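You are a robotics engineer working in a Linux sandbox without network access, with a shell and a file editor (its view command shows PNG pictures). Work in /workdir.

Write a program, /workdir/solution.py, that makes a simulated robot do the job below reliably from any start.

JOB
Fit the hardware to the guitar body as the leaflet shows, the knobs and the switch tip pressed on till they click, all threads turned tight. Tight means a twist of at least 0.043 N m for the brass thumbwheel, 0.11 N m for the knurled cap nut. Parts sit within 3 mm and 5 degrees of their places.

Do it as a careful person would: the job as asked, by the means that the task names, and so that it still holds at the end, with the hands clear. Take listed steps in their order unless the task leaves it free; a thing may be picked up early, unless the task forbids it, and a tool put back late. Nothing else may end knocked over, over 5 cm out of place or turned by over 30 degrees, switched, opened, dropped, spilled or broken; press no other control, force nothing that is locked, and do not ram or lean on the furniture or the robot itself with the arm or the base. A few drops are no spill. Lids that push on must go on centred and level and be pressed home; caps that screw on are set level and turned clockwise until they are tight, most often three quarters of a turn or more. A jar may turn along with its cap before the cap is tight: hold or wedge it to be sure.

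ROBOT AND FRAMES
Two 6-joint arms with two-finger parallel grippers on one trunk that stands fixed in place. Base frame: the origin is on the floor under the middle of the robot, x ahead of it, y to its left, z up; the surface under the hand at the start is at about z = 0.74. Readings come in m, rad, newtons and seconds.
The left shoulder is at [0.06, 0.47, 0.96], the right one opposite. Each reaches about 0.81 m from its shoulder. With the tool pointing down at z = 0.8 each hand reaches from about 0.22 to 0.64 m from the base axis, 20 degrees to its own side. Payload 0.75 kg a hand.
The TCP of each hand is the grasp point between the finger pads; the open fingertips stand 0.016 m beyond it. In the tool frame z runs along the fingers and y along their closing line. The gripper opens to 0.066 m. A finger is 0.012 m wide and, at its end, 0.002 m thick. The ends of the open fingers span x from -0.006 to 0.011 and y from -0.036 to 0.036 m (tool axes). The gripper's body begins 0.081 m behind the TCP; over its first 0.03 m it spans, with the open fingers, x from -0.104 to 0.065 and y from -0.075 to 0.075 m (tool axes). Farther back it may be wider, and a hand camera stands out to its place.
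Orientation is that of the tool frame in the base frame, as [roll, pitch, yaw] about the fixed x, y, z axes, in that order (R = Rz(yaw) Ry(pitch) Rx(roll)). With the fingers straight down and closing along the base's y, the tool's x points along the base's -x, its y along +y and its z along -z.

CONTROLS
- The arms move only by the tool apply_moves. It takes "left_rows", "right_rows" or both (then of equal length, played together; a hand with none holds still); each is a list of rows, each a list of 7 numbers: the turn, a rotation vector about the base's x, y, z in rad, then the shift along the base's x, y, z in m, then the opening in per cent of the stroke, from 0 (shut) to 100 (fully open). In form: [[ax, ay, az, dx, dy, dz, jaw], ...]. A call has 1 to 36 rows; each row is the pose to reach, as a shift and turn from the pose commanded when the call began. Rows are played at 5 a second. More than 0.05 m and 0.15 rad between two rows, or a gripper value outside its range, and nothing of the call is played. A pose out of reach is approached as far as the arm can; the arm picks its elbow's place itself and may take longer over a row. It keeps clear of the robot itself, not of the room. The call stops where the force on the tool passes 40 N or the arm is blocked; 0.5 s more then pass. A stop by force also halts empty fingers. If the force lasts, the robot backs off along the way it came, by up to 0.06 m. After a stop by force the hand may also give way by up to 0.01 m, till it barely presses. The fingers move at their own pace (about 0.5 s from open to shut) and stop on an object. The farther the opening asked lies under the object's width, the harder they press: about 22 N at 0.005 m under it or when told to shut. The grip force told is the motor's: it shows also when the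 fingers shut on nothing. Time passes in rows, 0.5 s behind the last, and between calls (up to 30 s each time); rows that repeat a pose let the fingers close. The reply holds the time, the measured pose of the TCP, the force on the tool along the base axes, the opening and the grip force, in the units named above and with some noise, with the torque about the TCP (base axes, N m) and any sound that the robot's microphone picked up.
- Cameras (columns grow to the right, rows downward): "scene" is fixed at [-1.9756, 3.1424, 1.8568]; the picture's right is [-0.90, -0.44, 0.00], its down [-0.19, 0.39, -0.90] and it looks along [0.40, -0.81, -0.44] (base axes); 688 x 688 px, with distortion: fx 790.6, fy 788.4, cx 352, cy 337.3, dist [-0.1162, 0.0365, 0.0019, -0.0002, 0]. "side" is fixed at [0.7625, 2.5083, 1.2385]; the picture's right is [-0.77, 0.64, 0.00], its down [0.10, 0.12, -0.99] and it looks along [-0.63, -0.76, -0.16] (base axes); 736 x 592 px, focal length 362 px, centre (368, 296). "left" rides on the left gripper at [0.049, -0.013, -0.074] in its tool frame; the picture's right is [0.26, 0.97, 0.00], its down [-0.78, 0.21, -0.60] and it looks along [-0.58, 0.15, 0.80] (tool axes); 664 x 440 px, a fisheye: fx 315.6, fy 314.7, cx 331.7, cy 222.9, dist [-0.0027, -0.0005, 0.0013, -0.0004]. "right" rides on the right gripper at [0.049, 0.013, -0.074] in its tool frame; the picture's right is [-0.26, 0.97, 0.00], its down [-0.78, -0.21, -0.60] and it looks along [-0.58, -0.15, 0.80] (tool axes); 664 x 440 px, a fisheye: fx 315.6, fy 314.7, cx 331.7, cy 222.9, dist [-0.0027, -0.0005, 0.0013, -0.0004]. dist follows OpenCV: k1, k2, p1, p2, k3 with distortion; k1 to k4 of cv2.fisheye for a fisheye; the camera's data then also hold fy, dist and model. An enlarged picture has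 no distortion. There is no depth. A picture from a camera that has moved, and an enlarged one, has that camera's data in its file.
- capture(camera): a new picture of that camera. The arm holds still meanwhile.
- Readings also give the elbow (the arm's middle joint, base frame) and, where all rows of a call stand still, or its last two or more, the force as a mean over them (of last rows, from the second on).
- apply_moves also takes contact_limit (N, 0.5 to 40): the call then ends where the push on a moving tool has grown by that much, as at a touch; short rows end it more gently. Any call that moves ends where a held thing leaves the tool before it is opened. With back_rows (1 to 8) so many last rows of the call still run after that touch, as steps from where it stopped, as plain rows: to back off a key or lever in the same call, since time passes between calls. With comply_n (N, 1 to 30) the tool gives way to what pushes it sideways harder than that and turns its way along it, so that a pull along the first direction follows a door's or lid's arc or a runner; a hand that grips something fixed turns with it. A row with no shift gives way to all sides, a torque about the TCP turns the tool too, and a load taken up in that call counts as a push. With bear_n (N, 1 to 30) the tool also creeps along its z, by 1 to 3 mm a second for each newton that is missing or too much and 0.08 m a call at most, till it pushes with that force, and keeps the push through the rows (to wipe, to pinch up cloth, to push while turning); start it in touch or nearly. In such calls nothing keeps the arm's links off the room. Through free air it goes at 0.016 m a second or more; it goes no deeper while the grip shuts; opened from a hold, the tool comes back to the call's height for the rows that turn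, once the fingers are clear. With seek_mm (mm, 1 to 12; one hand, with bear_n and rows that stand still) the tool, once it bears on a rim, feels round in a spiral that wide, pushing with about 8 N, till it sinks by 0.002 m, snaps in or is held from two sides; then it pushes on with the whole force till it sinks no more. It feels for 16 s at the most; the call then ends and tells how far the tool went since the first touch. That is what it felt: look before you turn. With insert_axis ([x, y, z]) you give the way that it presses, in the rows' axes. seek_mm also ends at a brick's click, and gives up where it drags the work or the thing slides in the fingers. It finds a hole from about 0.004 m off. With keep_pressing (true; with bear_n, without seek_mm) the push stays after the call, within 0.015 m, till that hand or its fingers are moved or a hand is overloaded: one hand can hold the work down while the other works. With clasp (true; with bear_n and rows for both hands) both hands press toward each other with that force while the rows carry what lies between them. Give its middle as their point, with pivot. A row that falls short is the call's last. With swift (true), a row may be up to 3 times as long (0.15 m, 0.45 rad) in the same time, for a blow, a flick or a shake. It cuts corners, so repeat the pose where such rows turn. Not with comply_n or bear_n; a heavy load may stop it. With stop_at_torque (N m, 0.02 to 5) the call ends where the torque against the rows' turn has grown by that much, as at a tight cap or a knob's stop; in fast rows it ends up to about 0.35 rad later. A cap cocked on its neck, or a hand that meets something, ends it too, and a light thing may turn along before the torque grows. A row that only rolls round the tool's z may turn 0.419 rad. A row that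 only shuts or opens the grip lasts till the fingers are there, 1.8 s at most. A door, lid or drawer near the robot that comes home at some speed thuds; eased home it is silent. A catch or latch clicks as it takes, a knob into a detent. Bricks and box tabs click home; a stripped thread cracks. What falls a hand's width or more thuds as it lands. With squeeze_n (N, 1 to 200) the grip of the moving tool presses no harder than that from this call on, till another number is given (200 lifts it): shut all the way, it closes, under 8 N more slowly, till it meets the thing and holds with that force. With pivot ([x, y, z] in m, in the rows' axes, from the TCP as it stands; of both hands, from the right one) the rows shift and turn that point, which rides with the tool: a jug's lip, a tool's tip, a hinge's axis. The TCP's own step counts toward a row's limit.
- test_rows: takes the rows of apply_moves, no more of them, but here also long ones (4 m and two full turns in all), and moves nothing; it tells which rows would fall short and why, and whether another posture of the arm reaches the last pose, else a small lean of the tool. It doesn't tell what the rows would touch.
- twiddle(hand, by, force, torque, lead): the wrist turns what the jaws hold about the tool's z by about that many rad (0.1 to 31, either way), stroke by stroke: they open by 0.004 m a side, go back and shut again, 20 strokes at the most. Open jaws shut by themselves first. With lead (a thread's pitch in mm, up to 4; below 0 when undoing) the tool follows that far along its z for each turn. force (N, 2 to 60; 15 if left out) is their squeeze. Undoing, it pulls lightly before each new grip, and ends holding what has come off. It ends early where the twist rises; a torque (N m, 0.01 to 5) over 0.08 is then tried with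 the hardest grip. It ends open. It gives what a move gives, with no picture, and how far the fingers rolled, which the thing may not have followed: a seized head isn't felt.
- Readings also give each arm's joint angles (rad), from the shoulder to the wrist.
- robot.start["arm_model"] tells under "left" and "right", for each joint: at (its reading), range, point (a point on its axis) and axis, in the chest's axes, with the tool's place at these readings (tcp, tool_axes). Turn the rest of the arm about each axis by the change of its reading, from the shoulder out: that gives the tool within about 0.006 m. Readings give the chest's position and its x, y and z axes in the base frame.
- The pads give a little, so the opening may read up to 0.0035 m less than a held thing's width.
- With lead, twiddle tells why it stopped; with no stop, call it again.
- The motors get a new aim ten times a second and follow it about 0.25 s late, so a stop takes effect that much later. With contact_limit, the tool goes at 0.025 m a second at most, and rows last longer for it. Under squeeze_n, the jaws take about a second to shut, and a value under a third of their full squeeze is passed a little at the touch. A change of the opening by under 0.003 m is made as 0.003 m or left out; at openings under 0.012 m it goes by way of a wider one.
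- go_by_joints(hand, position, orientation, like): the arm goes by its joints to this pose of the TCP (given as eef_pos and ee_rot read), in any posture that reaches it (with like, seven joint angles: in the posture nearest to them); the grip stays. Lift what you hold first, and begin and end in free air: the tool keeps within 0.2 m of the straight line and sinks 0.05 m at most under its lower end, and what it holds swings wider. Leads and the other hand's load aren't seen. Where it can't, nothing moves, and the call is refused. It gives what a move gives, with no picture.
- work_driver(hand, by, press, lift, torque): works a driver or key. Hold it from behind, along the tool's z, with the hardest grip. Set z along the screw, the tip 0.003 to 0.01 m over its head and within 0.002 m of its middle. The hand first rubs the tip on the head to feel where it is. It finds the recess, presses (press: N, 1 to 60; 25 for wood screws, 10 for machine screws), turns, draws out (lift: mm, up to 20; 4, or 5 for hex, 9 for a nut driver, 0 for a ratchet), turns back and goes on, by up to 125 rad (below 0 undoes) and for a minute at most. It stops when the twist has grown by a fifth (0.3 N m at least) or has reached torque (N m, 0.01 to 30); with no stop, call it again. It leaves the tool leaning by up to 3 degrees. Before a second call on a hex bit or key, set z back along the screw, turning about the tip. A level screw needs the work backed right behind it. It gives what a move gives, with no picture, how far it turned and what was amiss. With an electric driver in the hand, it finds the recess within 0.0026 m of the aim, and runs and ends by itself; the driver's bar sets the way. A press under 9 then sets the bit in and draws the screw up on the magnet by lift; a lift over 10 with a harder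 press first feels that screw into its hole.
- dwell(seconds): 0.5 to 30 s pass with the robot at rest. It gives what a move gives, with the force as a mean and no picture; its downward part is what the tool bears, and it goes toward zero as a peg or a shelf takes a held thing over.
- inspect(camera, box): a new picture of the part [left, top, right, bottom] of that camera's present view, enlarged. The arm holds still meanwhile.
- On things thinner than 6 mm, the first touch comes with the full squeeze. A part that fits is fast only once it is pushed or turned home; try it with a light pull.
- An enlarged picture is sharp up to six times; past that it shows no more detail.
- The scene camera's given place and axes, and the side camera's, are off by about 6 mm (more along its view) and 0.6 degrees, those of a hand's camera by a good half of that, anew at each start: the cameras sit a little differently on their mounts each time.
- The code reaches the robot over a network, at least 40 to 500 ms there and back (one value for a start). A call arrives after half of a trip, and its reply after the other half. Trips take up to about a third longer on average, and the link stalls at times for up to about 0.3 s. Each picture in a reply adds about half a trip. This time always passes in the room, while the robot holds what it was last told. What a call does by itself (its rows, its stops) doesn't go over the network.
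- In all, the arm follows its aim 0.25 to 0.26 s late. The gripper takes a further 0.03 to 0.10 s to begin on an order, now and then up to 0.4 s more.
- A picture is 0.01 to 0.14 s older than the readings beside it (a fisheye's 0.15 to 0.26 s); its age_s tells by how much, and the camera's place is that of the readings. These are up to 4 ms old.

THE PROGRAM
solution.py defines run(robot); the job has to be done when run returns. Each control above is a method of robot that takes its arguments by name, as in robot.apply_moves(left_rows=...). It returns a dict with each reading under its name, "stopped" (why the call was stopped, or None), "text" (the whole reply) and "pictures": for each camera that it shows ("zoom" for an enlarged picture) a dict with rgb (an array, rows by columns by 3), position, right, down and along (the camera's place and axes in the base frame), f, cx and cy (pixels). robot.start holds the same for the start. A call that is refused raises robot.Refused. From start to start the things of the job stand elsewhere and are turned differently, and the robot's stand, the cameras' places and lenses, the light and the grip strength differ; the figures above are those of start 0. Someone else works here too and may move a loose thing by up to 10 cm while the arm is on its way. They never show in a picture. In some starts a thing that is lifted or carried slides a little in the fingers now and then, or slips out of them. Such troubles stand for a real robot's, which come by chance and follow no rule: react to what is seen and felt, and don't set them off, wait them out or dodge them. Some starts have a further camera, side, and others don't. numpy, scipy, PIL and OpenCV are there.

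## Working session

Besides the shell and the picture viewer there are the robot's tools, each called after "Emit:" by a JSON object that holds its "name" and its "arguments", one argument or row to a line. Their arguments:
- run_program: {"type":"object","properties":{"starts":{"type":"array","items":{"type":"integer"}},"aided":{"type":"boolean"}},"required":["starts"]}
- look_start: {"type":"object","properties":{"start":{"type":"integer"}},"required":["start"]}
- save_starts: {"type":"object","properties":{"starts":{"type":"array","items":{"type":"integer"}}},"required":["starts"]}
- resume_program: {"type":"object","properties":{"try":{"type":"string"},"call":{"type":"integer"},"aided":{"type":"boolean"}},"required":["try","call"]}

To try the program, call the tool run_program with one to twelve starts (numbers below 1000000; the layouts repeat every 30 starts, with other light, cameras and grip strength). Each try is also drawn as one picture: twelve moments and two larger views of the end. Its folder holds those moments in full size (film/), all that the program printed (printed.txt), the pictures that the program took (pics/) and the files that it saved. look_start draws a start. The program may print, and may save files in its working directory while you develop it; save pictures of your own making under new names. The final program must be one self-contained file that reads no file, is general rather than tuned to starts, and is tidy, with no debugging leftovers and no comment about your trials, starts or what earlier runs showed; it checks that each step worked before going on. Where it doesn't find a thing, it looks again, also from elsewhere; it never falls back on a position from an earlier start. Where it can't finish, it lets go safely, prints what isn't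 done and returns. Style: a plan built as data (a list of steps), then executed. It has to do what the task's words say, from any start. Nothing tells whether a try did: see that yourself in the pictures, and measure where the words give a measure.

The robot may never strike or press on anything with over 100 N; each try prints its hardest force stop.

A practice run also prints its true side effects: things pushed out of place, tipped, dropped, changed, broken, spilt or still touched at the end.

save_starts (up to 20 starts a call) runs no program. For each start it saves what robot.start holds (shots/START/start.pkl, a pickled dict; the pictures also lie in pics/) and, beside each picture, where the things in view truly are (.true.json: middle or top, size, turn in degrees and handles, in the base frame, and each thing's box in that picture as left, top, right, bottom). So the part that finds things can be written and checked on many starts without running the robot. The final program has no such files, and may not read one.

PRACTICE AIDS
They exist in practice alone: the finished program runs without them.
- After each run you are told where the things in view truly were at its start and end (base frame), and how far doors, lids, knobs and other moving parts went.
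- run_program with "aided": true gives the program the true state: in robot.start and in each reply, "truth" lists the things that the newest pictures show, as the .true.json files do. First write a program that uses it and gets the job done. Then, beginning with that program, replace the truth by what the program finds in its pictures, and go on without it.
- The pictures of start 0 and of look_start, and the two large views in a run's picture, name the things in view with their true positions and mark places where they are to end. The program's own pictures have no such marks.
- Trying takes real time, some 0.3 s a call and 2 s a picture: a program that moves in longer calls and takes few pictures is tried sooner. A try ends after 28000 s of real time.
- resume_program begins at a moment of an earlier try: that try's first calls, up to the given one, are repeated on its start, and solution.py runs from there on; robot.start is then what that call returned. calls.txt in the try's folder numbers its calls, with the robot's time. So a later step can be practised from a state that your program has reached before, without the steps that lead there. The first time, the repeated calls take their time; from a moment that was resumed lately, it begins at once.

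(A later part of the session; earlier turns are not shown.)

```bash
cd /workdir && cat src/50_arm.py src/30_guitar.py; cat dev/full.py
```

```text
# ---------------------------------------------------------------- moving an arm

STROKE = 66 * MM
UPPER_ARM, FOREARM, WRIST_LENGTH = 0.306, 0.3, 0.2
LOWEST_ELBOW = 0.053
JOINT_MARGIN = np.array([0.1, 0.015, 0.1, 0.1, 0.1, 0.1])
TRAVEL_WRIST_Z = 1.09
FRICTION_LAG = np.array([4.8, 12.8, 7.0, 2.2, 1.6, 5.2]) * 1e-3
STIFFNESS = np.array([50, 265, 225, 20, 50, 10])     # of the joints, in N m for each rad
READY_JOINTS = np.array([0.0, 0.3, 1.4, 0.0, 1.4, 0.0])


def rows_between(start, end):
    """Poses from one command to the next in steps that a row may take."""
    step = difference(end, start)
    only_rolls = norm(step[:3]) < 0.2 * MM and angle_between(start[:3, 2], end[:3, 2]) < 0.002
    count = int(max(norm(step[:3]) / 0.048, norm(step[3:]) / (0.41 if only_rolls else 0.145))) + 1
    return [nudged(start, step * (i + 1) / count) for i in range(count)]


class Arm:
    """One arm. Its poses are true ones, as far as the learnt joint errors tell them."""

    def __init__(self, robot, side):
        self.robot, self.side = robot, side
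        self.mirror = 1 if side == "right" else -1
        start = robot.start
        self.chain = Chain(start["arm_model"][side],
                           pose(start["chest position"], np.transpose(start["chest axes"])))
        self.errors = np.array([0, 5, -17, 0, 0, 0, 0, 0, 0]) * 1e-3
        self.bias = np.zeros(6)
        self.jaw = STROKE
        self.command, self.held, self.cloth = None, None, None
        self.heard = ""
        self.note(start)
        data = start["pictures"][side]
        self.lens = Lens(data)
        axes = Rotation.from_matrix(np.transpose([data["right"], data["down"], data["along"]]))
        self.mount = inverse(self.reading) @ pose(data["position"], axes.as_matrix())

    def note(self, reply):
        """Take in the readings of a reply."""
        def read(name):
            return np.array(reply[f"{self.side}_{name}"], float)
        self.reply = reply
        self.reading = pose(read("eef_pos"), Rotation.from_euler("xyz", read("ee_rot")).as_matrix())
        self.joints = self.chain.solve(self.reading, read("joint angles")[MOVING_JOINTS])[0]
        self.width, self.force = float(read("gripper_width")), read("ft_force")
        self.heard += "".join(line for line in reply["text"].splitlines() if "heard" in line)
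        return reply

    @property
    def clicked(self):
        return "snap" in self.heard or "click" in self.heard

    def tool_with(self, errors):
        return pose(errors[6:]) @ self.chain.forward(self.joints + errors[:6])

    @property
    def tool(self):
        return self.tool_with(self.errors)

    @property
    def camera(self):
        return self.tool @ self.mount

    @property
    def shoulder(self):
        return self.chain.shoulder + self.errors[6:]

    def bearing(self, place):
        """The azimuth of a place from the shoulder."""
        return float(np.arctan2(*(place[:2] - self.shoulder[:2])[::-1]))

    def spare_reach(self, target):
        """How much farther out the wrist could go than a pose needs it to."""
        wrist = carry(target, -WRIST_LENGTH * Z) - self.shoulder
        elbow = max(LOWEST_ELBOW, wrist[2] * UPPER_ARM / (UPPER_ARM + FOREARM))
        spans = np.array([UPPER_ARM, FOREARM]) ** 2 - np.array([elbow, wrist[2] - elbow]) ** 2
        return np.sqrt(np.maximum(spans, 0)).sum() - norm(wrist[:2])

    def reaches(self, target, spare=0.0):
        """Whether the arm gets down to a pose with some reach and travel of each joint to spare."""
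        high = self.joints_for(self.above(target)) if self.spare_reach(target) > spare else None
        low = None if high is None else self.joints_for(target, high)
        return low is not None and self.chain.allows(np.array([high, low]), JOINT_MARGIN)

    def fingertips_at(self, place, azimuth):
        """The most upright pose with reach to spare that has the fingertips at a place."""
        tools = [leaning(place, lean * DEG, azimuth) @ pose((-4 * MM, 0, -FINGER_TIP))
                 for lean in (0, 10, 20, 30)]
        return next((tool for tool in tools if self.reaches(tool, 15 * MM)), tools[-1])

    def drawn_in(self, target):
        """A pose moved level toward the shoulder as far as it lies out of reach."""
        wrist = carry(target, -WRIST_LENGTH * Z) - self.shoulder
        return pose(unit(wrist * (1, 1, 0)) * min(0, self.spare_reach(target) - 3 * MM)) @ target

    def above(self, target):
        """The pose over a target from which the hand can swing about without touching anything."""
        lift = TRAVEL_WRIST_Z - carry(target, -WRIST_LENGTH * Z)[2]
        return self.drawn_in(raised(target, max(0, lift)))

    def joints_for(self, target, near=None):
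        """The joint readings at which the tool is at the target, or None if it is out of reach.

        Of the wrist's two postures it takes the one nearer to the given readings."""
        if self.spare_reach(target) < -2 * MM:
            return None
        rough = self.seed(target) if near is None else near + self.errors[:6]
        joints, miss = self.chain.solve(pose(-self.errors[6:]) @ target, rough)
        if abs(wrap(joints[3] - rough[3])) > np.pi / 2:
            joints[3:] = joints[3] + np.pi, -joints[4], joints[5] + np.pi
        middle = np.zeros(6) if near is None else rough
        return middle + wrap(joints - middle) - self.errors[:6] if miss < 1e-4 else None

    def seed(self, target):
        """Rough joint angles for a pose, with the elbow up and the wrist not flipped."""
        wrist = carry(target, -WRIST_LENGTH * Z) - self.chain.shoulder
        joints = READY_JOINTS.copy()
        joints[0] = np.arctan2(wrist[1], wrist[0])
        joints[5] = np.clip(wrap(joints[0] - np.arctan2(-target[0, 1], target[1, 1])), -3, 3)
        return joints

    def sag(self, joints):
        """How far gravity bends each joint away from its command."""
        tool, axes, points = self.chain.links(joints)
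        elbow, wrist, hand = ((np.cross(place - points, -Z) * axes).sum(1)
                              for place in (points[2], points[4], carry(tool, -0.09 * Z)))
        return np.array([0, 6 + 59 * elbow[1] - 33 * wrist[1] + 36 * hand[1],
                         43 * wrist[2] - 4 * hand[2] - 0.8, 95 * hand[3], 64 * hand[4], 0]) * 1e-3

    def aim(self, joints, direction):
        """The command that brings the joints to these readings when they come in a direction."""
        return self.chain.forward(joints - self.sag(joints) - self.bias + FRICTION_LAG * direction)

    def jump(self, target):
        """Go to a pose by the joints. This also makes the commanded pose known again."""
        joints = self.joints_for(target)
        if joints is None:
            raise Trouble(f"the {self.side} hand can't reach a pose")
        joints = np.clip(joints, *(self.chain.limits + (0.02, -0.02)).T)
        self.bias[:] = 0
        command = self.aim(joints, np.clip((joints - self.joints) / 0.004, -1, 1))
        try:
            self.note(self.robot.go_by_joints(
                hand=self.side, position=command[:3, 3].tolist(),
                orientation=Rotation.from_matrix(command[:3, :3]).as_euler("xyz").tolist(),
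                like=np.insert(joints, 2, 0.0).tolist()))
            self.command = None if self.reply["stopped"] else command
            self.check_hold()
        except self.robot.Refused:
            count = int(abs(joints - self.joints).max() / 0.1) + 1
            self.play([self.aim(between, 0) for between in np.linspace(self.joints, joints, count + 1)[1:]])
        if self.reply["stopped"]:
            raise Trouble(f"the {self.side} hand was stopped on its way")

    def play(self, commands, **options):
        """Play commanded poses as rows, in as many calls as that takes."""
        if self.command is None:
            self.command = self.aim(self.joints, 0)
        commands = [row for pair in zip([self.command] + commands, commands) for row in rows_between(*pair)]
        for first in range(0, len(commands), 36):
            part = commands[first:first + 36]
            steps = [difference(command, self.command) for command in part]
            rows = [[*map(float, step[3:]), *map(float, step[:3]), 100 * self.jaw / STROKE]
                    for step in steps]
            self.note(self.robot.apply_moves(**{f"{self.side}_rows": rows}, **options))
            self.command = None if self.reply["stopped"] else part[-1]
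            self.check_hold()
            if self.reply["stopped"]:
                break
        return self.reply

    def check_hold(self):
        if self.held and self.width < 2 * self.held.kind.half_width - 6 * MM:
            name, self.held = self.held.kind.name, None
            raise Trouble(f"the {name} slipped out of the fingers")

    def follow(self, targets, hold=1, keen=None, roughly=False, press=0.0, **options):
        """Pass through poses, a row each, making up for sag and friction, and pressing down with a force.

        Friction is made up for in full where a joint turns by keen or more in a row. Going roughly,
        the wrist's joints turn evenly through its stretched pose, where they would else whirl round."""
        joints = [self.joints]
        for target in targets:
            joints.append(self.joints_for(target, joints[-1]))
            if joints[-1] is None:
                raise Trouble(f"the {self.side} hand can't follow a way")
        joints = np.array(joints)
        if roughly and (abs(joints[:, 4]).min() < 0.15 or np.ptp(joints[:, 3]) > 0.6):
            end = self.joints_for(targets[-1], self.joints)
            joints[:, 3:] = np.linspace(self.joints[3:], (joints[-1] if end is None else end)[3:], len(joints))
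        if not self.chain.allows(joints[1:], -0.03):
            raise Trouble(f"a joint of the {self.side} arm is at its end")
        directions = np.clip(np.diff(joints, axis=0) / (keen or 0.002 / len(targets)), -1, 1)
        strain = -press * self.chain.jacobian(joints[-1])[2] / STIFFNESS
        commands = [self.aim(*pair) for pair in zip(joints[1:] + strain, directions)]
        self.play(commands + commands[-1:] * hold, **options)

    def move(self, target, step=25 * MM, hold=1, **options):
        """Go straight to a pose. Returns what is still missing."""
        start = self.tool
        way = difference(target, start)
        count = int(max(norm(way[:3]) / step, norm(way[3:]) / (4 * step))) + 1
        self.follow([nudged(start, way * (i + 1) / count) for i in range(count)], hold, **options)
        return difference(target, self.tool)

    def travel(self, target):
        """Go to a pose in free air: straight if it is near, else over the top of everything."""
        way = difference(target, self.tool)
        if norm(way[:2]) > 0.03 or norm(way[3:]) > 0.3:
            self.rise()
            self.jump(self.above(target))
        if norm(difference(target, self.tool)[:3]) > 8 * MM:
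            self.move(target, roughly=True)
        else:
            self.rest()

    def rise(self):
        if self.above(self.tool)[2, 3] > self.tool[2, 3] + 12 * MM:
            self.move(self.above(self.tool), 35 * MM, hold=0, roughly=True)

    def settle(self, target, sideways=1 * MM, height=1.5 * MM, step=12 * MM, tries=7):
        """Move to a pose in free air and repeat that until the readings agree with it or it is blocked."""
        for leniency in 1.2 ** np.arange(tries):
            miss = self.move(target, step)
            if self.reply["stopped"] or miss[2] < -9 * MM:
                break
            self.bias += 0.3 * np.clip(self.joints - self.joints_for(target, self.joints), -0.01, 0.01)
            if norm(miss[:2]) < leniency * sideways and abs(miss[2]) < leniency * height:
                break
        return miss

    def grip(self, width, rows=4, **options):
        """Set the opening while the arm rests in the middle of its friction."""
        self.jaw = width
        return self.play([self.aim(self.joints, 0)] * rows, **options)

    def holds_fast(self):
        """Whether the held part resists a light pull."""
        height = self.tool[2, 3]
        self.move(raised(self.tool, 5.5 * MM), 3 * MM)
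        return self.tool[2, 3] - height < 2.3 * MM

    def rest(self, seconds=0.5):
        return self.note(self.robot.dwell(seconds=seconds))

    def look(self, points=None):
        """A picture from the hand's camera, enlarged to the given points if there are any."""
        if points is None:
            data = self.robot.capture(camera=self.side)["pictures"][self.side]
        else:
            pixels = self.lens.pixels(carry(inverse(self.camera), points))
            half = np.clip(np.ptp(pixels, axis=0).max() / 2 + 6, 50, 219)
            middle = np.clip((pixels.min(0) + pixels.max(0)) / 2, half, self.lens.size - half)
            box = [int(v) for v in np.r_[middle - half, middle + half]]
            data = self.robot.inspect(camera=self.side, box=box)["pictures"]["zoom"]
        return self.picture(data)

    def picture(self, data):
        fingers = [carry(inverse(self.mount), solid) for solid in finger_solids(self.width)]
        return Picture(data, self.camera, fingers, self.cloth)


# ---------------------------------------------------------------- the guitar body
# Its frame lies on the top face in the middle of the bridge pickup's cavity, y toward the neck.

BODY_HEIGHT = 42 * MM
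BODY_OUTLINE = np.array([
    (0, -190), (-40, -186), (-75, -176), (-105, -160), (-130, -134), (-144, -104), (-148, -75),
    (-145, -45), (-135, -15), (-120, 12), (-105, 40), (-100, 62), (-103, 85), (-111, 115),
    (-118, 145), (-116, 168), (-105, 183), (-88, 188), (-75, 175), (-66, 161), (-48, 159),
    (-29, 173), (28, 176), (45, 170), (62, 178), (72, 203), (85, 218), (103, 217), (118, 203),
    (126, 170), (122, 135), (110, 105), (99, 65), (101, 35), (118, 3), (135, -27), (146, -55),
    (147, -80), (140, -115), (125, -142), (100, -163), (60, -181), (30, -188)]) * MM
CAVITY_HALF = np.array([43.45, 17.95]) * MM
CAVITY_DEPTH = 14 * MM
CAVITIES = {"bridge cavity": np.array([0, 0, 0]) * MM, "neck cavity": np.array([0, 84, 0]) * MM}
POCKET_HALF, POCKET_START = 28 * MM, 114 * MM


@dataclass
class Pin:
    """An upright pin on the body: a base (flange or nut) with a shaft that ends in a small flat."""
    place: np.ndarray
    base_radius: float
    base_height: float
    radius: float
    height: float
    flat: float
    kind: str


def _pin(x, y, kind, *sizes):
    return Pin(np.array([x, y, 0]) * MM, *(np.array(sizes) * MM), kind)


PINS = {
    "near post": _pin(-37, -48, "screw", 4.92, 1.24, 2.5, 19.05, 1.47),
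    "far post": _pin(37, -48, "screw", 4.92, 1.24, 2.5, 19.05, 1.47),
    "near stud": _pin(-41, -94, "screw", 6.94, 4.73, 3.0, 24.05, 2.06),
    "far stud": _pin(41, -94, "screw", 6.94, 4.73, 3.0, 24.05, 2.06),
    "first shaft": _pin(-108, -52, "pot", 6.42, 2.78, 3.0, 14.0, 2.2),
    "second shaft": _pin(-96, -116, "pot", 6.42, 2.78, 3.0, 14.0, 2.2),
    "lever": _pin(-88, 10, "switch", 10.87, 0.82, 2.0, 23.1, 1.16),
}


def pin_solids(pin):
    """Convex pieces of a pin that can hide what lies behind them."""
    pieces = [(pin.radius, pin.base_height, pin.height)]
    if pin.kind == "switch":
        pieces += [(7 * MM, pin.base_height, 6 * MM), (5 * MM, pin.base_height, 14 * MM)]
    return [np.vstack([circle(pin.place + Z * z, radius, around(12)) for z in (low, high)])
            for radius, low, high in pieces]


def pin_edges(pin, eye):
    """The edges of a pin's base, and those of its shaft, seen from a place."""
    base, top = pin.place + Z * pin.base_height, pin.place + Z * pin.height
    away = np.arctan2(*(pin.place - eye)[1::-1])
    if pin.kind == "pot":
        corners = circle(base, pin.base_radius, around(6))
        foot = sum((line_edges(a, b, unit((a + b) / 2 - base), 2, BRIGHT, 0.3)
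                    for a, b in zip(corners, np.roll(corners, -1, 0))), NO_EDGES)
        return foot, ring_edges(top, pin.flat, around(12), GOLD)
    foot = ring_edges(base, pin.base_radius, around(20 if pin.kind == "switch" else 12), BRIGHT)
    shaft = ring_edges(top, pin.flat, away + np.array([-0.5, 0, 0.5]), BRIGHT)
    if pin.kind == "screw":
        for side in circle((0, 0, 0), 1, away + np.array([-1, 1]) * np.pi / 2):
            rim = pin.place + pin.radius * side
            shaft += line_edges(rim + Z * pin.height * 0.55, rim + Z * pin.height * 0.85, side, 3,
                                BRIGHT, 0)
    return foot, shaft


def cavity_edges(place):
    out = NO_EDGES
    for axis, count in ((0, 8), (1, 12)):
        normal, along = np.eye(3)[axis], np.eye(3)[1 - axis] * CAVITY_HALF[1 - axis]
        for side in (1, -1):
            middle = place + side * normal * CAVITY_HALF[axis]
            out += line_edges(middle - along, middle + along, side * normal, count, DARK)
    return out


def guitar_edges(frame, fitted):
    """The visible edges of the body, with the parts fitted to it, at a pose in the camera frame."""
    eye = inverse(frame)[:3, 3]
    low, high = sum((cavity_edges(place) for place in CAVITIES.values()), NO_EDGES), NO_EDGES
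    for pin in PINS.values():
        foot, shaft = pin_edges(pin, eye)
        low, high = low + foot, high + shaft
    pocket = np.array([POCKET_HALF, POCKET_START, 0])
    low += line_edges(pocket * (-1, 1, 1), pocket, -Y, 8, ANY)
    for side in (1, -1):
        low += line_edges(pocket * (side, 1, 1), pocket * (side, 1, 1) + Y * 40 * MM, X * side, 4, ANY)

    def clear(edges, solids, margin):
        seen = carry(frame, edges.points)
        hidden = np.zeros(len(seen), bool)
        for solid in solids:
            hidden |= behind(seen, carry(frame, solid), margin)
        return edges.only(~hidden)

    low = clear(low, [solid for pin in PINS.values() for solid in pin_solids(pin)], 0.004)
    out = clear(low + high, [part.envelope for part in fitted], 0.012)
    for part in fitted:
        if part.kind.rings is POLES:
            top = part.kind.top().outline(frame @ part.frame).only(slice(None, None, 2))
            if "black" in part.kind.colours:
                top += part.kind.marks(frame @ part.frame).only(slice(None, None, 3))
            out += clear(top.seen_from(part.frame),
                         [other.envelope for other in fitted if other.kind.rings is not POLES], 0.012)
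    return out



# ======== dev wrapper ========
import sys as _sys, time as _time, traceback as _tb, os as _os
np.set_printoptions(suppress=True,linewidth=200,precision=1)
_NAMES={'thumbwheel':'brass thumbwheel','cap nut':'knurled cap nut','knob':'control knob','tailpiece':'stop tailpiece'}
_KINDS={k.name:k for ks in LOOKALIKES for k in ks}
_S=dict(robot=None,bench=None,depth=0,tag='',base=0)
def _clock():
    for _,_,r in _S['robot'].log[::-1]:
        if 'clock' in r: return r['clock']
def _ncalls(): return _S['base']+sum(l[0] not in('note','start') for l in _S['robot'].log)
def _log(*a): print('%6.1f #%d'%(_clock(),_ncalls()),'  '*_S['depth'],*a,file=_S['out'])
def _truth(name,near=None):
    name=_NAMES.get(name,name)
    for _,_,r in _S['robot'].log[::-1]:
        T=[t for t in r.get('truth',[]) if t['name']==name]
        if T: return min(T,key=lambda t:norm(np.array(t['centre'])-near)) if near is not None else T[0]
        if r.get('pictures') and name!='guitar body': return None
def _gtrue():
    G=_truth('guitar body')
    if G is None: return None
    return flat_pose(G['centre'][0],G['centre'][1],.782,np.radians(G['yaw']+90))@pose((.003,-.018,0))
def _pt(p,truth=True):
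    if p is None: return 'None'
    s='%s %s tilt %.0f head %.0f m%.2f'%(p.kind.name,p.middle*1000,np.degrees(p.tilt),np.degrees(p.heading),p.merit)
    t=truth and _truth(p.kind.name,p.middle)
    if t: s+=' | err %s ttilt %s tyaw %s'%((p.middle-t['centre'])*1000,t['tilt'],t['yaw'])
    return s
def _gr(g): return 'None' if g is None else 'lean %.0f twist %.0f off %.0f'%(np.degrees(g.lean),np.degrees(g.twist),g.offset*1000)
def _wrap(owner,name,after=None,before=None):
    old=owner[name] if isinstance(owner,dict) else getattr(owner,name)
    def new(*a,**k):
        if before is not None: _log(name+'>',before(*a,**k))
        tag=_S['tag']
        if name not in('move','settle','grip'): _S['tag']=name
        _S['depth']+=before is not None
        try: r=old(*a,**k)
        finally: _S['depth']-=before is not None; _S['tag']=tag
        if after is not None:
            try:
                s=after(r,*a,**k)
                if s is not None: _log(name,s)
            except Exception: _log('logerr',_tb.format_exc()[-300:])
        return r
    if isinstance(owner,dict): owner[name]=new
    else: setattr(owner,name,new)
def _arm(a):
    h=' '.join(l for l in a.reply['text'].splitlines() if 'heard' in l)
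    return 'F %s T %s w %.1f %s %s'%(a.force,np.round(a.reply[a.side+'_torque'],2).tolist(),a.width*1000,a.reply['stopped'] or '',h)
def _held(a): return 'None' if a.held is None else '%s rot %s m%.2f'%(a.held.frame[:3,3]*1000,np.degrees(turn_vector(turn_onto(-Z,a.held.frame[:3,2]))),a.held.merit)
def _rel(b,G):
    a=b.arm; s=''
    if a.held is not None and G is not None:
        p=a.held.seen_from(inverse(G)@a.tool); s=' held in G %s tilt %.1f yaw %.1f'%(p.middle*1000,np.degrees(p.tilt),np.degrees(yaw_of(p.frame)))
        t=_truth(p.kind.name,carry(G,p.middle)); Gt=_gtrue()
        if t and Gt is not None: s+=' true %s ttilt %s tyaw %.0f'%(carry(inverse(Gt),t['centre'])*1000,t['tilt'],t['yaw']-np.degrees(yaw_of(Gt)))
    return s
def _glance(G,b,*x):
    if G is None: return 'NONE'
    Gt=_gtrue(); d=difference(G,b.tracker.guitar)
    return '%s %s place %s %.1f'%(d[:3]*1000,np.degrees(d[3:]),b.tracker.place[:2]*1000,np.degrees(b.tracker.place[2]))+('' if Gt is None else ' true %s %.0f'%(Gt[:2,3]*1000,np.degrees(yaw_of(Gt))))+_rel(b,G)
def _seat(p,b,step):
    s='%.1f'%(p*1000)
    t=_truth(step.kind.name,carry(b.tracker.guitar,step.seat[:3,3])); Gt=_gtrue()
    if t and Gt is not None: s+=' | true off %s foot %.0f tilt %s'%((carry(inverse(Gt),t['centre'])-step.seat[:3,3])[:2]*1000,(t['foot_top_z'][0]-.782)*1000,t['tilt'])
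    return s
_G=globals()
_QUIET=('','wide_picture','close_picture','park','use','survey','study_guitar','look_about','examine','search_guitar','let_go')
_wrap(Arm,'move',lambda r,a,*x,**k:None if _S['tag'] in _QUIET and not a.reply['stopped'] else 'miss %s z %.1f %s'%(r[:3]*1000,a.tool[2,3]*1000,_arm(a)))
_wrap(Arm,'grip',lambda r,a,w,*x,**k:None if w==STROKE else '%.0f -> %s'%(w*1000,_arm(a)))
_wrap(Bench,'examine',lambda r,b,g,gr:_pt(r),lambda b,g,gr:_pt(g,False)+' '+_gr(gr))
_wrap(Bench,'pick',lambda r,b,p,g:str(r),lambda b,p,g:b.arm.side+' '+p.kind.name+' '+_gr(g))
_wrap(Bench,'look_in_hand',lambda r,b:_held(b.arm),lambda b:_held(b.arm))
_wrap(Bench,'glance_at_guitar',_glance)
_wrap(Tracker,'observe',lambda r,t,a,p,*x:None if r is not None else 'failed')
for _n in('search_guitar','study_guitar','survey','look_about','put_down','restage','rake'): _wrap(Bench,_n,None,lambda b,*a,**k:'')
for _n in('wide_picture','close_picture','park','let_go'): _wrap(Bench,_n)
_wrap(Scene,'update',lambda r,s,*a,**k:'; '.join('%s %.0f %.0f m%.2f'%(p.kind.name,*(p.middle[:2]*1000),p.merit) for p in s.loose))
for _n in('fetch','line_up','insert','start_thread','clear_the_way','recover','look_if_left_on'): _wrap(_G,_n,None,lambda *a:'')
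_wrap(_G,'turn_tight',lambda r,*a:str(r),lambda *a:'')
_wrap(_G,'push_till_click',lambda r,*a:str(r),lambda *a:'')
_wrap(_G,'depth_in',lambda r,a,t:'%.1f'%(r*1000))
_wrap(_G,'rub',lambda r,a,t,radii,*x,**k:'%s off %s %s'%(np.array(radii)*1000,difference(a.tool,t)[:3]*1000,_arm(a)))
_wrap(_G,'roll',lambda r,a,j,ang,pace,**k:'to %.2f at %.2f z %.1f %s'%(ang,a.joints[5],a.tool[2,3]*1000,_arm(a)))
_wrap(_G,'seen_at_seat',_seat)
_wrap(_G,'press_from_above',lambda r,*a:str(r),lambda *a:'')
_wrap(Arm,'holds_fast',lambda r,*a:str(r))
_oldpicture=Arm.picture
def _picture(a,data):
    _S['robot'].note('picture',dict(camera=a.camera,tool=a.tool,mount=a.mount,width=a.width,side=a.side,tag=_S['tag'],cloth=a.cloth,held=a.held and _dp(a.held),
        place=_S['bench'] and _S['bench'].tracker.place.copy(),fitted=_S['bench'] and [_dp(p) for p in _S['bench'].tracker.fitted],call=_ncalls()))
    return _oldpicture(a,data)
Arm.picture=_picture
def _dp(p): return (p.kind.name,p.frame,p.merit)
def _lp(d): return Part(_KINDS[d[0]],d[1],d[2])
def _save(b,i):
    _pk.dump(dict(call=_ncalls(),start=_S['start'],arm=b.arm and b.arm.side,
      arms={s:{k:getattr(a,k) for k in('errors','bias','jaw','command','mount','cloth')} for s,a in b.arms.items()},
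      tr=dict(place=b.tracker.place,spread=b.tracker.spread),fitted=[_dp(p) for p in b.tracker.fitted],loose=[_dp(p) for p in b.scene.loose],
      scene=dict(board=b.scene.board,foreign=b.scene.foreign),bench={k:getattr(b,k) for k in('failed_grasps','false_parts','kept_clear')}),open(f'state{i}.pkl','wb'))
def _restore(robot,path):
    s=_pk.load(open(path,'rb')); now=robot.start; S=_pk.loads(_pk.dumps(s['start']))
    for p in S['pictures'].values(): p['rgb']=np.zeros((440,664,3))
    robot.start=S; b=_Bench(robot); _S['start']=s['start']; _S['base']=s['call']
    for k,d in s['arms'].items(): b.arms[k].__dict__.update(d); b.arms[k].note(now); b.arms[k].heard=''
    b.arm=b.arms.get(s['arm']); b.tracker.__dict__.update(s['tr']); b.scene.__dict__.update(s['scene']); b.__dict__.update(s['bench'])
    b.tracker.fitted=[_lp(p) for p in s['fitted']]; b.scene.loose=[_lp(p) for p in s['loose']]
    return b
_Bench=Bench; _run=run; _carry_out=carry_out; _ALL=list(PLAN)
def carry_out(bench,step):
    i=[s is step for s in _ALL].index(True); _save(bench,i); _S['depth']=0; _log('==== STEP',i,step.title); _S['robot'].flush()
    _S['fault']=FAULTS and step.kind and FAULTS[(i+_S['ticket'])%len(FAULTS)]
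    return _carry_out(bench,step)
FAULTS=''
def _fault(mode):
    if _S.get('fault')==mode: _S['fault']=None; return True
def _inject(name,mode,act,first=False):
    old=_G[name]
    def new(b,step):
        if first and _fault(mode): raise Trouble('F'+mode)
        r=old(b,step)
        if _fault(mode): act(b); raise Trouble('F'+mode)
        return r
    _G[name]=new
def _drop(b):
    a=b.arm; a.held=None; a.grip(a.width+12*MM,4)
_inject('insert','A',lambda b:b.let_go()); _inject('start_thread','A',lambda b:b.let_go()); _inject('line_up','B',_drop); _inject('fetch','C',None,True)
def run(robot):
    global Bench, PLAN, print
    robot=_S['robot']=Recorder(robot); _S['out']=open('out.txt','w',buffering=1); _S['start']=robot.log[0][2]
    import builtins; said=[]; _S['ticket']=FAULTS and ticket(BATCH); print0=builtins.print(_S['ticket'],end=' ')
    def print(*a,**k):
        if k: return builtins.print(*a,**k)
        _log('PRINT',*a); said.append(' '.join(map(str,a))[-60:] if a[-1][-4:-1]!=': F' else a[-1][-2:])
        if a[0]=='done:': said.pop()
        if a[0]=='NOT done:': said[-1]='NOT'
    def Bench(r):
        _S['bench']=_restore(r,RESUME[0]) if RESUME else _Bench(r); return _S['bench']
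    PLAN=[_ALL[i] for i in STEPS] if STEPS else _ALL[int(RESUME[0].split('state')[-1][:-4]):] if RESUME else _ALL
    t0=_time.process_time()
    try: _run(robot)
    except Exception:
        _tb.print_exc(file=_S['out']); said.append('CRASH '+_tb.format_exc()[-250:])
    finally: robot.flush()
    builtins.print('; '.join(s for s in said if not s.startswith(('done','NOT')))[:300]+' | left %d'%sum(s.startswith('NOT') for s in said) or 'all done','| cpu %.0f rss %d'%(_time.process_time()-t0,__import__('resource').getrusage(0).ru_maxrss/1000))
def ticket(name):
    for i in range(99):
        try: _os.mkdir(f'/tmp/ticket_{name}_{i}'); return i
        except FileExistsError: pass
def overtighten(bench,step):
    arm=bench.arm; axis=carry(bench.tracker.guitar,np.r_[step.seat[:2,3],step.fingertips+FINGER_TIP]); arm.jaw=2*step.kind.half_width+11*MM
    arm.move(leaning(axis,0,arm.bearing(axis)),10*MM); roll(arm,arm.joints,-1.5,.4)
    tool=pose(axis,turn_onto(arm.tool[:3,2],-Z)@arm.tool[:3,:3]); arm.settle(tool,.7*MM,1*MM); q=arm.joints_for(tool,arm.joints); arm.jaw=0; arm.heard=''
    arm.play([arm.aim(q,0)]*4); v=0
    for k in range(26):
        if k%3==0: arm.look(); _log('OT truth',_truth(step.kind.name,axis))
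        v+=.04 if k<12 else .15
        arm.play([arm.aim(q+np.eye(6)[5]*v,0)]*3); _log('OT cmd %.2f at %.3f Tz %.3f'%(v,arm.joints[5]-q[5],arm.reply['right_torque'][2]),_arm(arm))
        if arm.heard: break
    bench.let_go(); arm.look(); _log('OT truth',_truth(step.kind.name,axis))
```

```bash
cd /workdir && cat dev/util.py | head -90; cat t53.py; ls runs | tail -30; for r in 1 4 5 6; do echo == $r; grep -n "look_if_left_on\|seen_at_seat\|PRINT" runs/023_start$r/out.txt | head -24 | cut -c1-170; done
```

```text
import pickle, json, glob, os, sys, time
for _f in sorted(glob.glob('/workdir/src/*.py')): exec(compile(open(_f).read(),_f,'exec'))
np.set_printoptions(suppress=True,linewidth=170,precision=3)
def loadlog(run):
    L=pickle.load(open(f'/workdir/runs/{run}/log.pkl','rb'))
    files={}
    for f in sorted(glob.glob(f'/workdir/runs/{run}/pics/*.png'),key=lambda f:int(os.path.basename(f).split('_')[0])):
        files.setdefault(f.split('_')[-1][:-4],[]).append(f)
    cnt={}
    for name,kw,r in L:
        for k,p in r.get('pictures',{}).items():
            i=cnt.get(k,0); cnt[k]=i+1
            if i<len(files.get(k,[])): p['file']=files[k][i]
    return L
def withrgb(p):
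    p=dict(p); p['rgb']=cv2.imread(p['file'])[:,:,::-1]; return p
def campose(p): return pose(p['position'],Rotation.from_matrix(np.array([p['right'],p['down'],p['along']]).T).as_matrix())
def readpose(r,h): return pose(r[h+'_eef_pos'],Rotation.from_euler('xyz',r[h+'_ee_rot']).as_matrix())
def overlay(pic,items=(),sc=1,rot=True,text=None,rad=14):
    im=cv2.resize(np.clip(pic.image[:,:,::-1],0,255).astype(np.uint8),None,fx=sc,fy=sc,interpolation=cv2.INTER_CUBIC if sc>1 else cv2.INTER_AREA)
    for uv,col in items:
        for u in uv:
            if np.abs(u).max()<5000: cv2.circle(im,tuple(np.round(((u+.5)*sc-.5)*16).astype(int).tolist()),rad,col,-1,cv2.LINE_AA,4)
    if rot: im=np.ascontiguousarray(im[::-1,::-1])
    if text: cv2.putText(im,text,(4,14),0,.45,(0,255,255),1,cv2.LINE_AA)
    return im
def edge_overlay(pic,edges,frame,**kw):
    keep,px,_=project_edges(pic,edges.seen_from(frame))
    return overlay(pic,[(px[keep],(0,255,0)),(px[~keep],(255,0,0))],**kw)
def sheet(ims,cols,out='/tmp/a.png'):
    h=max(i.shape[0] for i in ims);w=max(i.shape[1] for i in ims)
    ims=[cv2.copyMakeBorder(i,0,h-i.shape[0],0,w-i.shape[1],0) for i in ims]
    ims+=[np.zeros_like(ims[0])]*(-len(ims)%cols)
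    cv2.imwrite(out,np.vstack([np.hstack(ims[i:i+cols]) for i in range(0,len(ims),cols)]))

def shots(run):
    L=loadlog(run); out=[]
    for i,(n,a,r) in enumerate(L):
        if n=='note' and a[0]=='picture':
            j=i-1
            while L[j][0]=='note': j-=1
            r=L[j][2]; d=dict(a[1]); d.update(run=run,i=j,data=r['pictures'].get('zoom') or r['pictures'][d['side']],truth=r.get('truth')); out.append(d)
    return out
def aspicture(d,fingers=True):
    return Picture(withrgb(d['data']),d['camera'],[carry(inverse(d['mount']),s) for s in finger_solids(d['width'])] if fingers else [])

KINDS={k.name:k for ks in LOOKALIKES for k in ks}
def lp(d): return d and Part(KINDS[d[0]],d[1],d[2])
def shot(run,call):
    d=[s for s in shots(run) if s['call']==call][0]; p=aspicture(d); p.cloth=d['cloth']; return d,p
def part_overlay(p,part,**kw):
    f=inverse(p.camera)@part.frame
    return edge_overlay(p,part.kind.edges(f),f,**kw)
def restore(run,i):
    s=pickle.load(open(f'/workdir/runs/{run}/state{i}.pkl','rb'))
    S=s['start']
    for p in S['pictures'].values(): p['rgb']=np.zeros((440,664,3))
    class R: start=S; Refused=Exception
    b=Bench(R)
    for k,d in s['arms'].items(): b.arms[k].__dict__.update(d)
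    b.arm=b.arms.get(s['arm']); b.tracker.__dict__.update(s['tr']); b.scene.__dict__.update(s['scene']); b.__dict__.update(s['bench'])
    b.tracker.fitted=[lp(p) for p in s['fitted']]; b.scene.loose=[lp(p) for p in s['loose']]
    return b
def arm_at(b,L,s):
    a=b.arms[s['side']]; j=s['i']
    while 'right_eef_pos' not in L[j][2]: j-=1
    a.note(L[j][2]); a.mount=s['mount']; a.cloth=s['cloth']; return a
def gtrue(s):
    G=[t for t in s['truth'] or [] if t['name']=='guitar body']
    if G: G=G[0]; return flat_pose(G['centre'][0],G['centre'][1],.782,np.radians(G['yaw']+90))@pose((.003,-.018,0))
exec(open('dev/util.py').read())
ims=[]
for c in (691,705,711,716,721,741,746,751):
    d,p=shot('021_start25',c)
    t=[t for t in d['truth'] if t['name']=='switch tip']; print(c,t)
    ims.append(cv2.resize(overlay(p,text=str(c)),(400,400)))
sheet(ims,4)
020_start3
020_start6
020_start7
020_start9
021_start11
021_start14
021_start15
021_start16
021_start18
021_start19
021_start22
021_start23
021_start25
021_start27
021_start28
021_start9
022_start15
022_start17
022_start18
022_start22
022_start24
022_start25
022_start28
022_start9
023_start1
023_start2
023_start3
023_start4
023_start5
023_start6
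== 1
14:  68.9 #60  PRINT done: look over the table
45: 166.4 #116  PRINT done: bring the guitar body within reach
68: 188.2 #132  PRINT thumbwheel onto the near post: FB
75: 214.8 #158    look_if_left_on> 
78: 224.9 #163      seen_at_seat inf | true off [-0.1  1. ] foot 8 tilt 36
82: 230.2 #168      seen_at_seat inf | true off [-0.1  1. ] foot 8 tilt 36
86: 237.0 #173      seen_at_seat inf | true off [-0.1  1. ] foot 8 tilt 36
157: 382.8 #242  seen_at_seat 6.3 | true off [-0.9  0.4] foot 2 tilt 0
159: 388.7 #247  seen_at_seat 7.2 | true off [-0.9  0.4] foot 2 tilt 0
161: 395.5 #252  seen_at_seat 7.5 | true off [-0.9  0.4] foot 2 tilt 0
180: 426.0 #273  seen_at_seat 7.8 | true off [-0.9  0.4] foot 2 tilt 0
182: 431.6 #278  seen_at_seat 7.5 | true off [-0.9  0.4] foot 2 tilt 0
184: 438.3 #283  seen_at_seat 8.1 | true off [-0.9  0.4] foot 2 tilt 0
205: 472.3 #306  seen_at_seat 6.9 | true off [-0.9  0.4] foot 2 tilt 0
207: 478.1 #311  seen_at_seat 7.1 | true off [-0.9  0.4] foot 2 tilt 0
209: 485.0 #316  seen_at_seat 7.0 | true off [-0.9  0.4] foot 2 tilt 0
242: 543.6 #353  seen_at_seat 7.7 | true off [-0.9  0.4] foot 2 tilt 0
244: 549.5 #358  seen_at_seat 6.8 | true off [-0.9  0.4] foot 2 tilt 0
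246: 556.4 #363  seen_at_seat 8.1 | true off [-0.9  0.4] foot 2 tilt 0
266: 588.2 #385  seen_at_seat 7.7 | true off [-0.1  1. ] foot 2 tilt 0
268: 594.3 #390  seen_at_seat 7.1 | true off [-0.1  1. ] foot 2 tilt 0
270: 601.2 #395  seen_at_seat 7.5 | true off [-0.1  1. ] foot 2 tilt 0
271: 601.2 #395  PRINT thumbwheel onto the near post: the thumbwheel is not home
278: 628.7 #421    look_if_left_on> 
== 4
14:  65.9 #60  PRINT done: look over the table
40: 146.5 #105  PRINT done: bring the guitar body within reach
70: 181.5 #130  PRINT thumbwheel onto the near post: FA
77: 206.6 #156    look_if_left_on> 
80: 216.2 #161      seen_at_seat 2.7 | true off [-0.3  0.1] foot 5 tilt 0
84: 221.5 #166      seen_at_seat 3.1 | true off [-0.3  0.1] foot 5 tilt 0
88: 228.2 #171      seen_at_seat 4.1 | true off [-0.3  0.1] foot 5 tilt 0
152: 347.5 #233  seen_at_seat -0.2 | true off [-0.3  0.1] foot 2 tilt 0
153: 347.5 #233  PRINT done: thumbwheel onto the near post
175: 374.5 #253  PRINT thumbwheel onto the far post: FB
182: 399.5 #279    look_if_left_on> 
185: 409.2 #284      seen_at_seat inf | true off [0.9 1.7] foot 9 tilt 43
189: 414.7 #289      seen_at_seat inf | true off [0.9 1.7] foot 9 tilt 43
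193: 421.2 #294      seen_at_seat inf | true off [0.9 1.7] foot 9 tilt 43
203: 495.1 #356  PRINT thumbwheel onto the far post: no thumbwheel can be found
210: 523.3 #381    look_if_left_on> 
213: 534.3 #387      seen_at_seat inf | true off [0.9 1.7] foot 9 tilt 43
217: 539.5 #392      seen_at_seat inf | true off [0.9 1.7] foot 9 tilt 43
221: 545.8 #397      seen_at_seat inf | true off [0.9 1.7] foot 9 tilt 43
239: 687.1 #495  PRINT thumbwheel onto the far post: no thumbwheel can be found
246: 715.5 #520    look_if_left_on> 
249: 726.7 #526      seen_at_seat inf | true off [0.9 1.7] foot 9 tilt 43
253: 732.1 #531      seen_at_seat inf | true off [0.9 1.7] foot 9 tilt 43
257: 738.5 #536      seen_at_seat inf | true off [0.9 1.7] foot 9 tilt 43
== 5
14:  76.4 #60  PRINT done: look over the table
58: 208.0 #131  PRINT done: bring the guitar body within reach
68: 228.2 #143  PRINT thumbwheel onto the near post: the thumbwheel slipped out of the fingers
75: 258.5 #169    look_if_left_on> 
78: 269.6 #174      seen_at_seat inf
82: 275.9 #179      seen_at_seat inf
86: 283.4 #184      seen_at_seat inf
107: 314.9 #204  PRINT thumbwheel onto the near post: FB
114: 344.9 #230    look_if_left_on> 
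117: 355.2 #235      seen_at_seat inf | true off [-0.7 -0.7] foot 7 tilt 41
121: 361.4 #240      seen_at_seat inf | true off [-0.7 -0.7] foot 7 tilt 41
125: 369.0 #245      seen_at_seat inf | true off [-0.7 -0.7] foot 7 tilt 41
222: 590.6 #353  seen_at_seat 7.2 | true off [-0.6  0.7] foot 2 tilt 0
224: 597.5 #358  seen_at_seat 6.8 | true off [-0.6  0.7] foot 2 tilt 0
226: 605.2 #363  seen_at_seat 7.2 | true off [-0.6  0.7] foot 2 tilt 0
246: 640.9 #385  seen_at_seat 6.1 | true off [-0.6  0.7] foot 2 tilt 0
248: 647.5 #390  seen_at_seat 6.8 | true off [-0.6  0.7] foot 2 tilt 0
250: 654.8 #395  seen_at_seat 6.8 | true off [-0.6  0.7] foot 2 tilt 0
282: 714.0 #431  seen_at_seat 8.0 | true off [-0.6  0.7] foot 2 tilt 0
284: 720.2 #436  seen_at_seat 7.1 | true off [-0.6  0.7] foot 2 tilt 0
286: 727.8 #441  seen_at_seat 7.4 | true off [-0.6  0.7] foot 2 tilt 0
306: 760.7 #463  seen_at_seat 5.8 | true off [-0.6  0.7] foot 2 tilt 0
308: 767.1 #468  seen_at_seat 7.1 | true off [-0.6  0.7] foot 2 tilt 0
310: 774.5 #473  seen_at_seat 6.9 | true off [-0.6  0.7] foot 2 tilt 0
== 6
14:  75.5 #60  PRINT done: look over the table
24: 126.7 #84  PRINT done: bring the guitar body within reach
26: 126.7 #84  PRINT thumbwheel onto the near post: FC
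33: 155.9 #109    look_if_left_on> 
36: 165.8 #114      seen_at_seat inf | true off [ 249.6 -177.9] foot -26 tilt 0
40: 172.2 #119      seen_at_seat inf | true off [ 249.6 -177.9] foot -26 tilt 0
44: 180.2 #124      seen_at_seat inf | true off [ 249.6 -177.9] foot -26 tilt 0
105: 302.7 #185  seen_at_seat -0.3 | true off [-0.1  1. ] foot 2 tilt 0
106: 302.7 #185  PRINT done: thumbwheel onto the near post
141: 354.8 #216  PRINT thumbwheel onto the far post: FA
148: 384.0 #242    look_if_left_on> 
151: 393.1 #247      seen_at_seat 2.2 | true off [-0.3  1.2] foot 5 tilt 0
155: 399.2 #252      seen_at_seat 3.4 | true off [-0.3  1.2] foot 5 tilt 0
159: 406.7 #257      seen_at_seat 3.4 | true off [-0.3  1.2] foot 5 tilt 0
219: 528.5 #315  seen_at_seat -0.4 | true off [0.3 0.3] foot 2 tilt 0
220: 528.5 #315  PRINT done: thumbwheel onto the far post
243: 554.3 #333  PRINT bridge onto the posts: FB
250: 583.6 #359    look_if_left_on> 
253: 593.0 #364      seen_at_seat inf | true off [-1.3 46.8] foot -14 tilt 9
257: 598.8 #369      seen_at_seat inf | true off [-1.3 46.8] foot -14 tilt 9
261: 605.7 #374      seen_at_seat inf | true off [-1.3 46.8] foot -14 tilt 9
386: 845.7 #516  PRINT bridge onto the posts: the bridge can't be picked up
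393: 876.0 #542    look_if_left_on> 
396: 884.7 #547      seen_at_seat inf | true off [-201.9  320.8] foot -42 tilt 0
```

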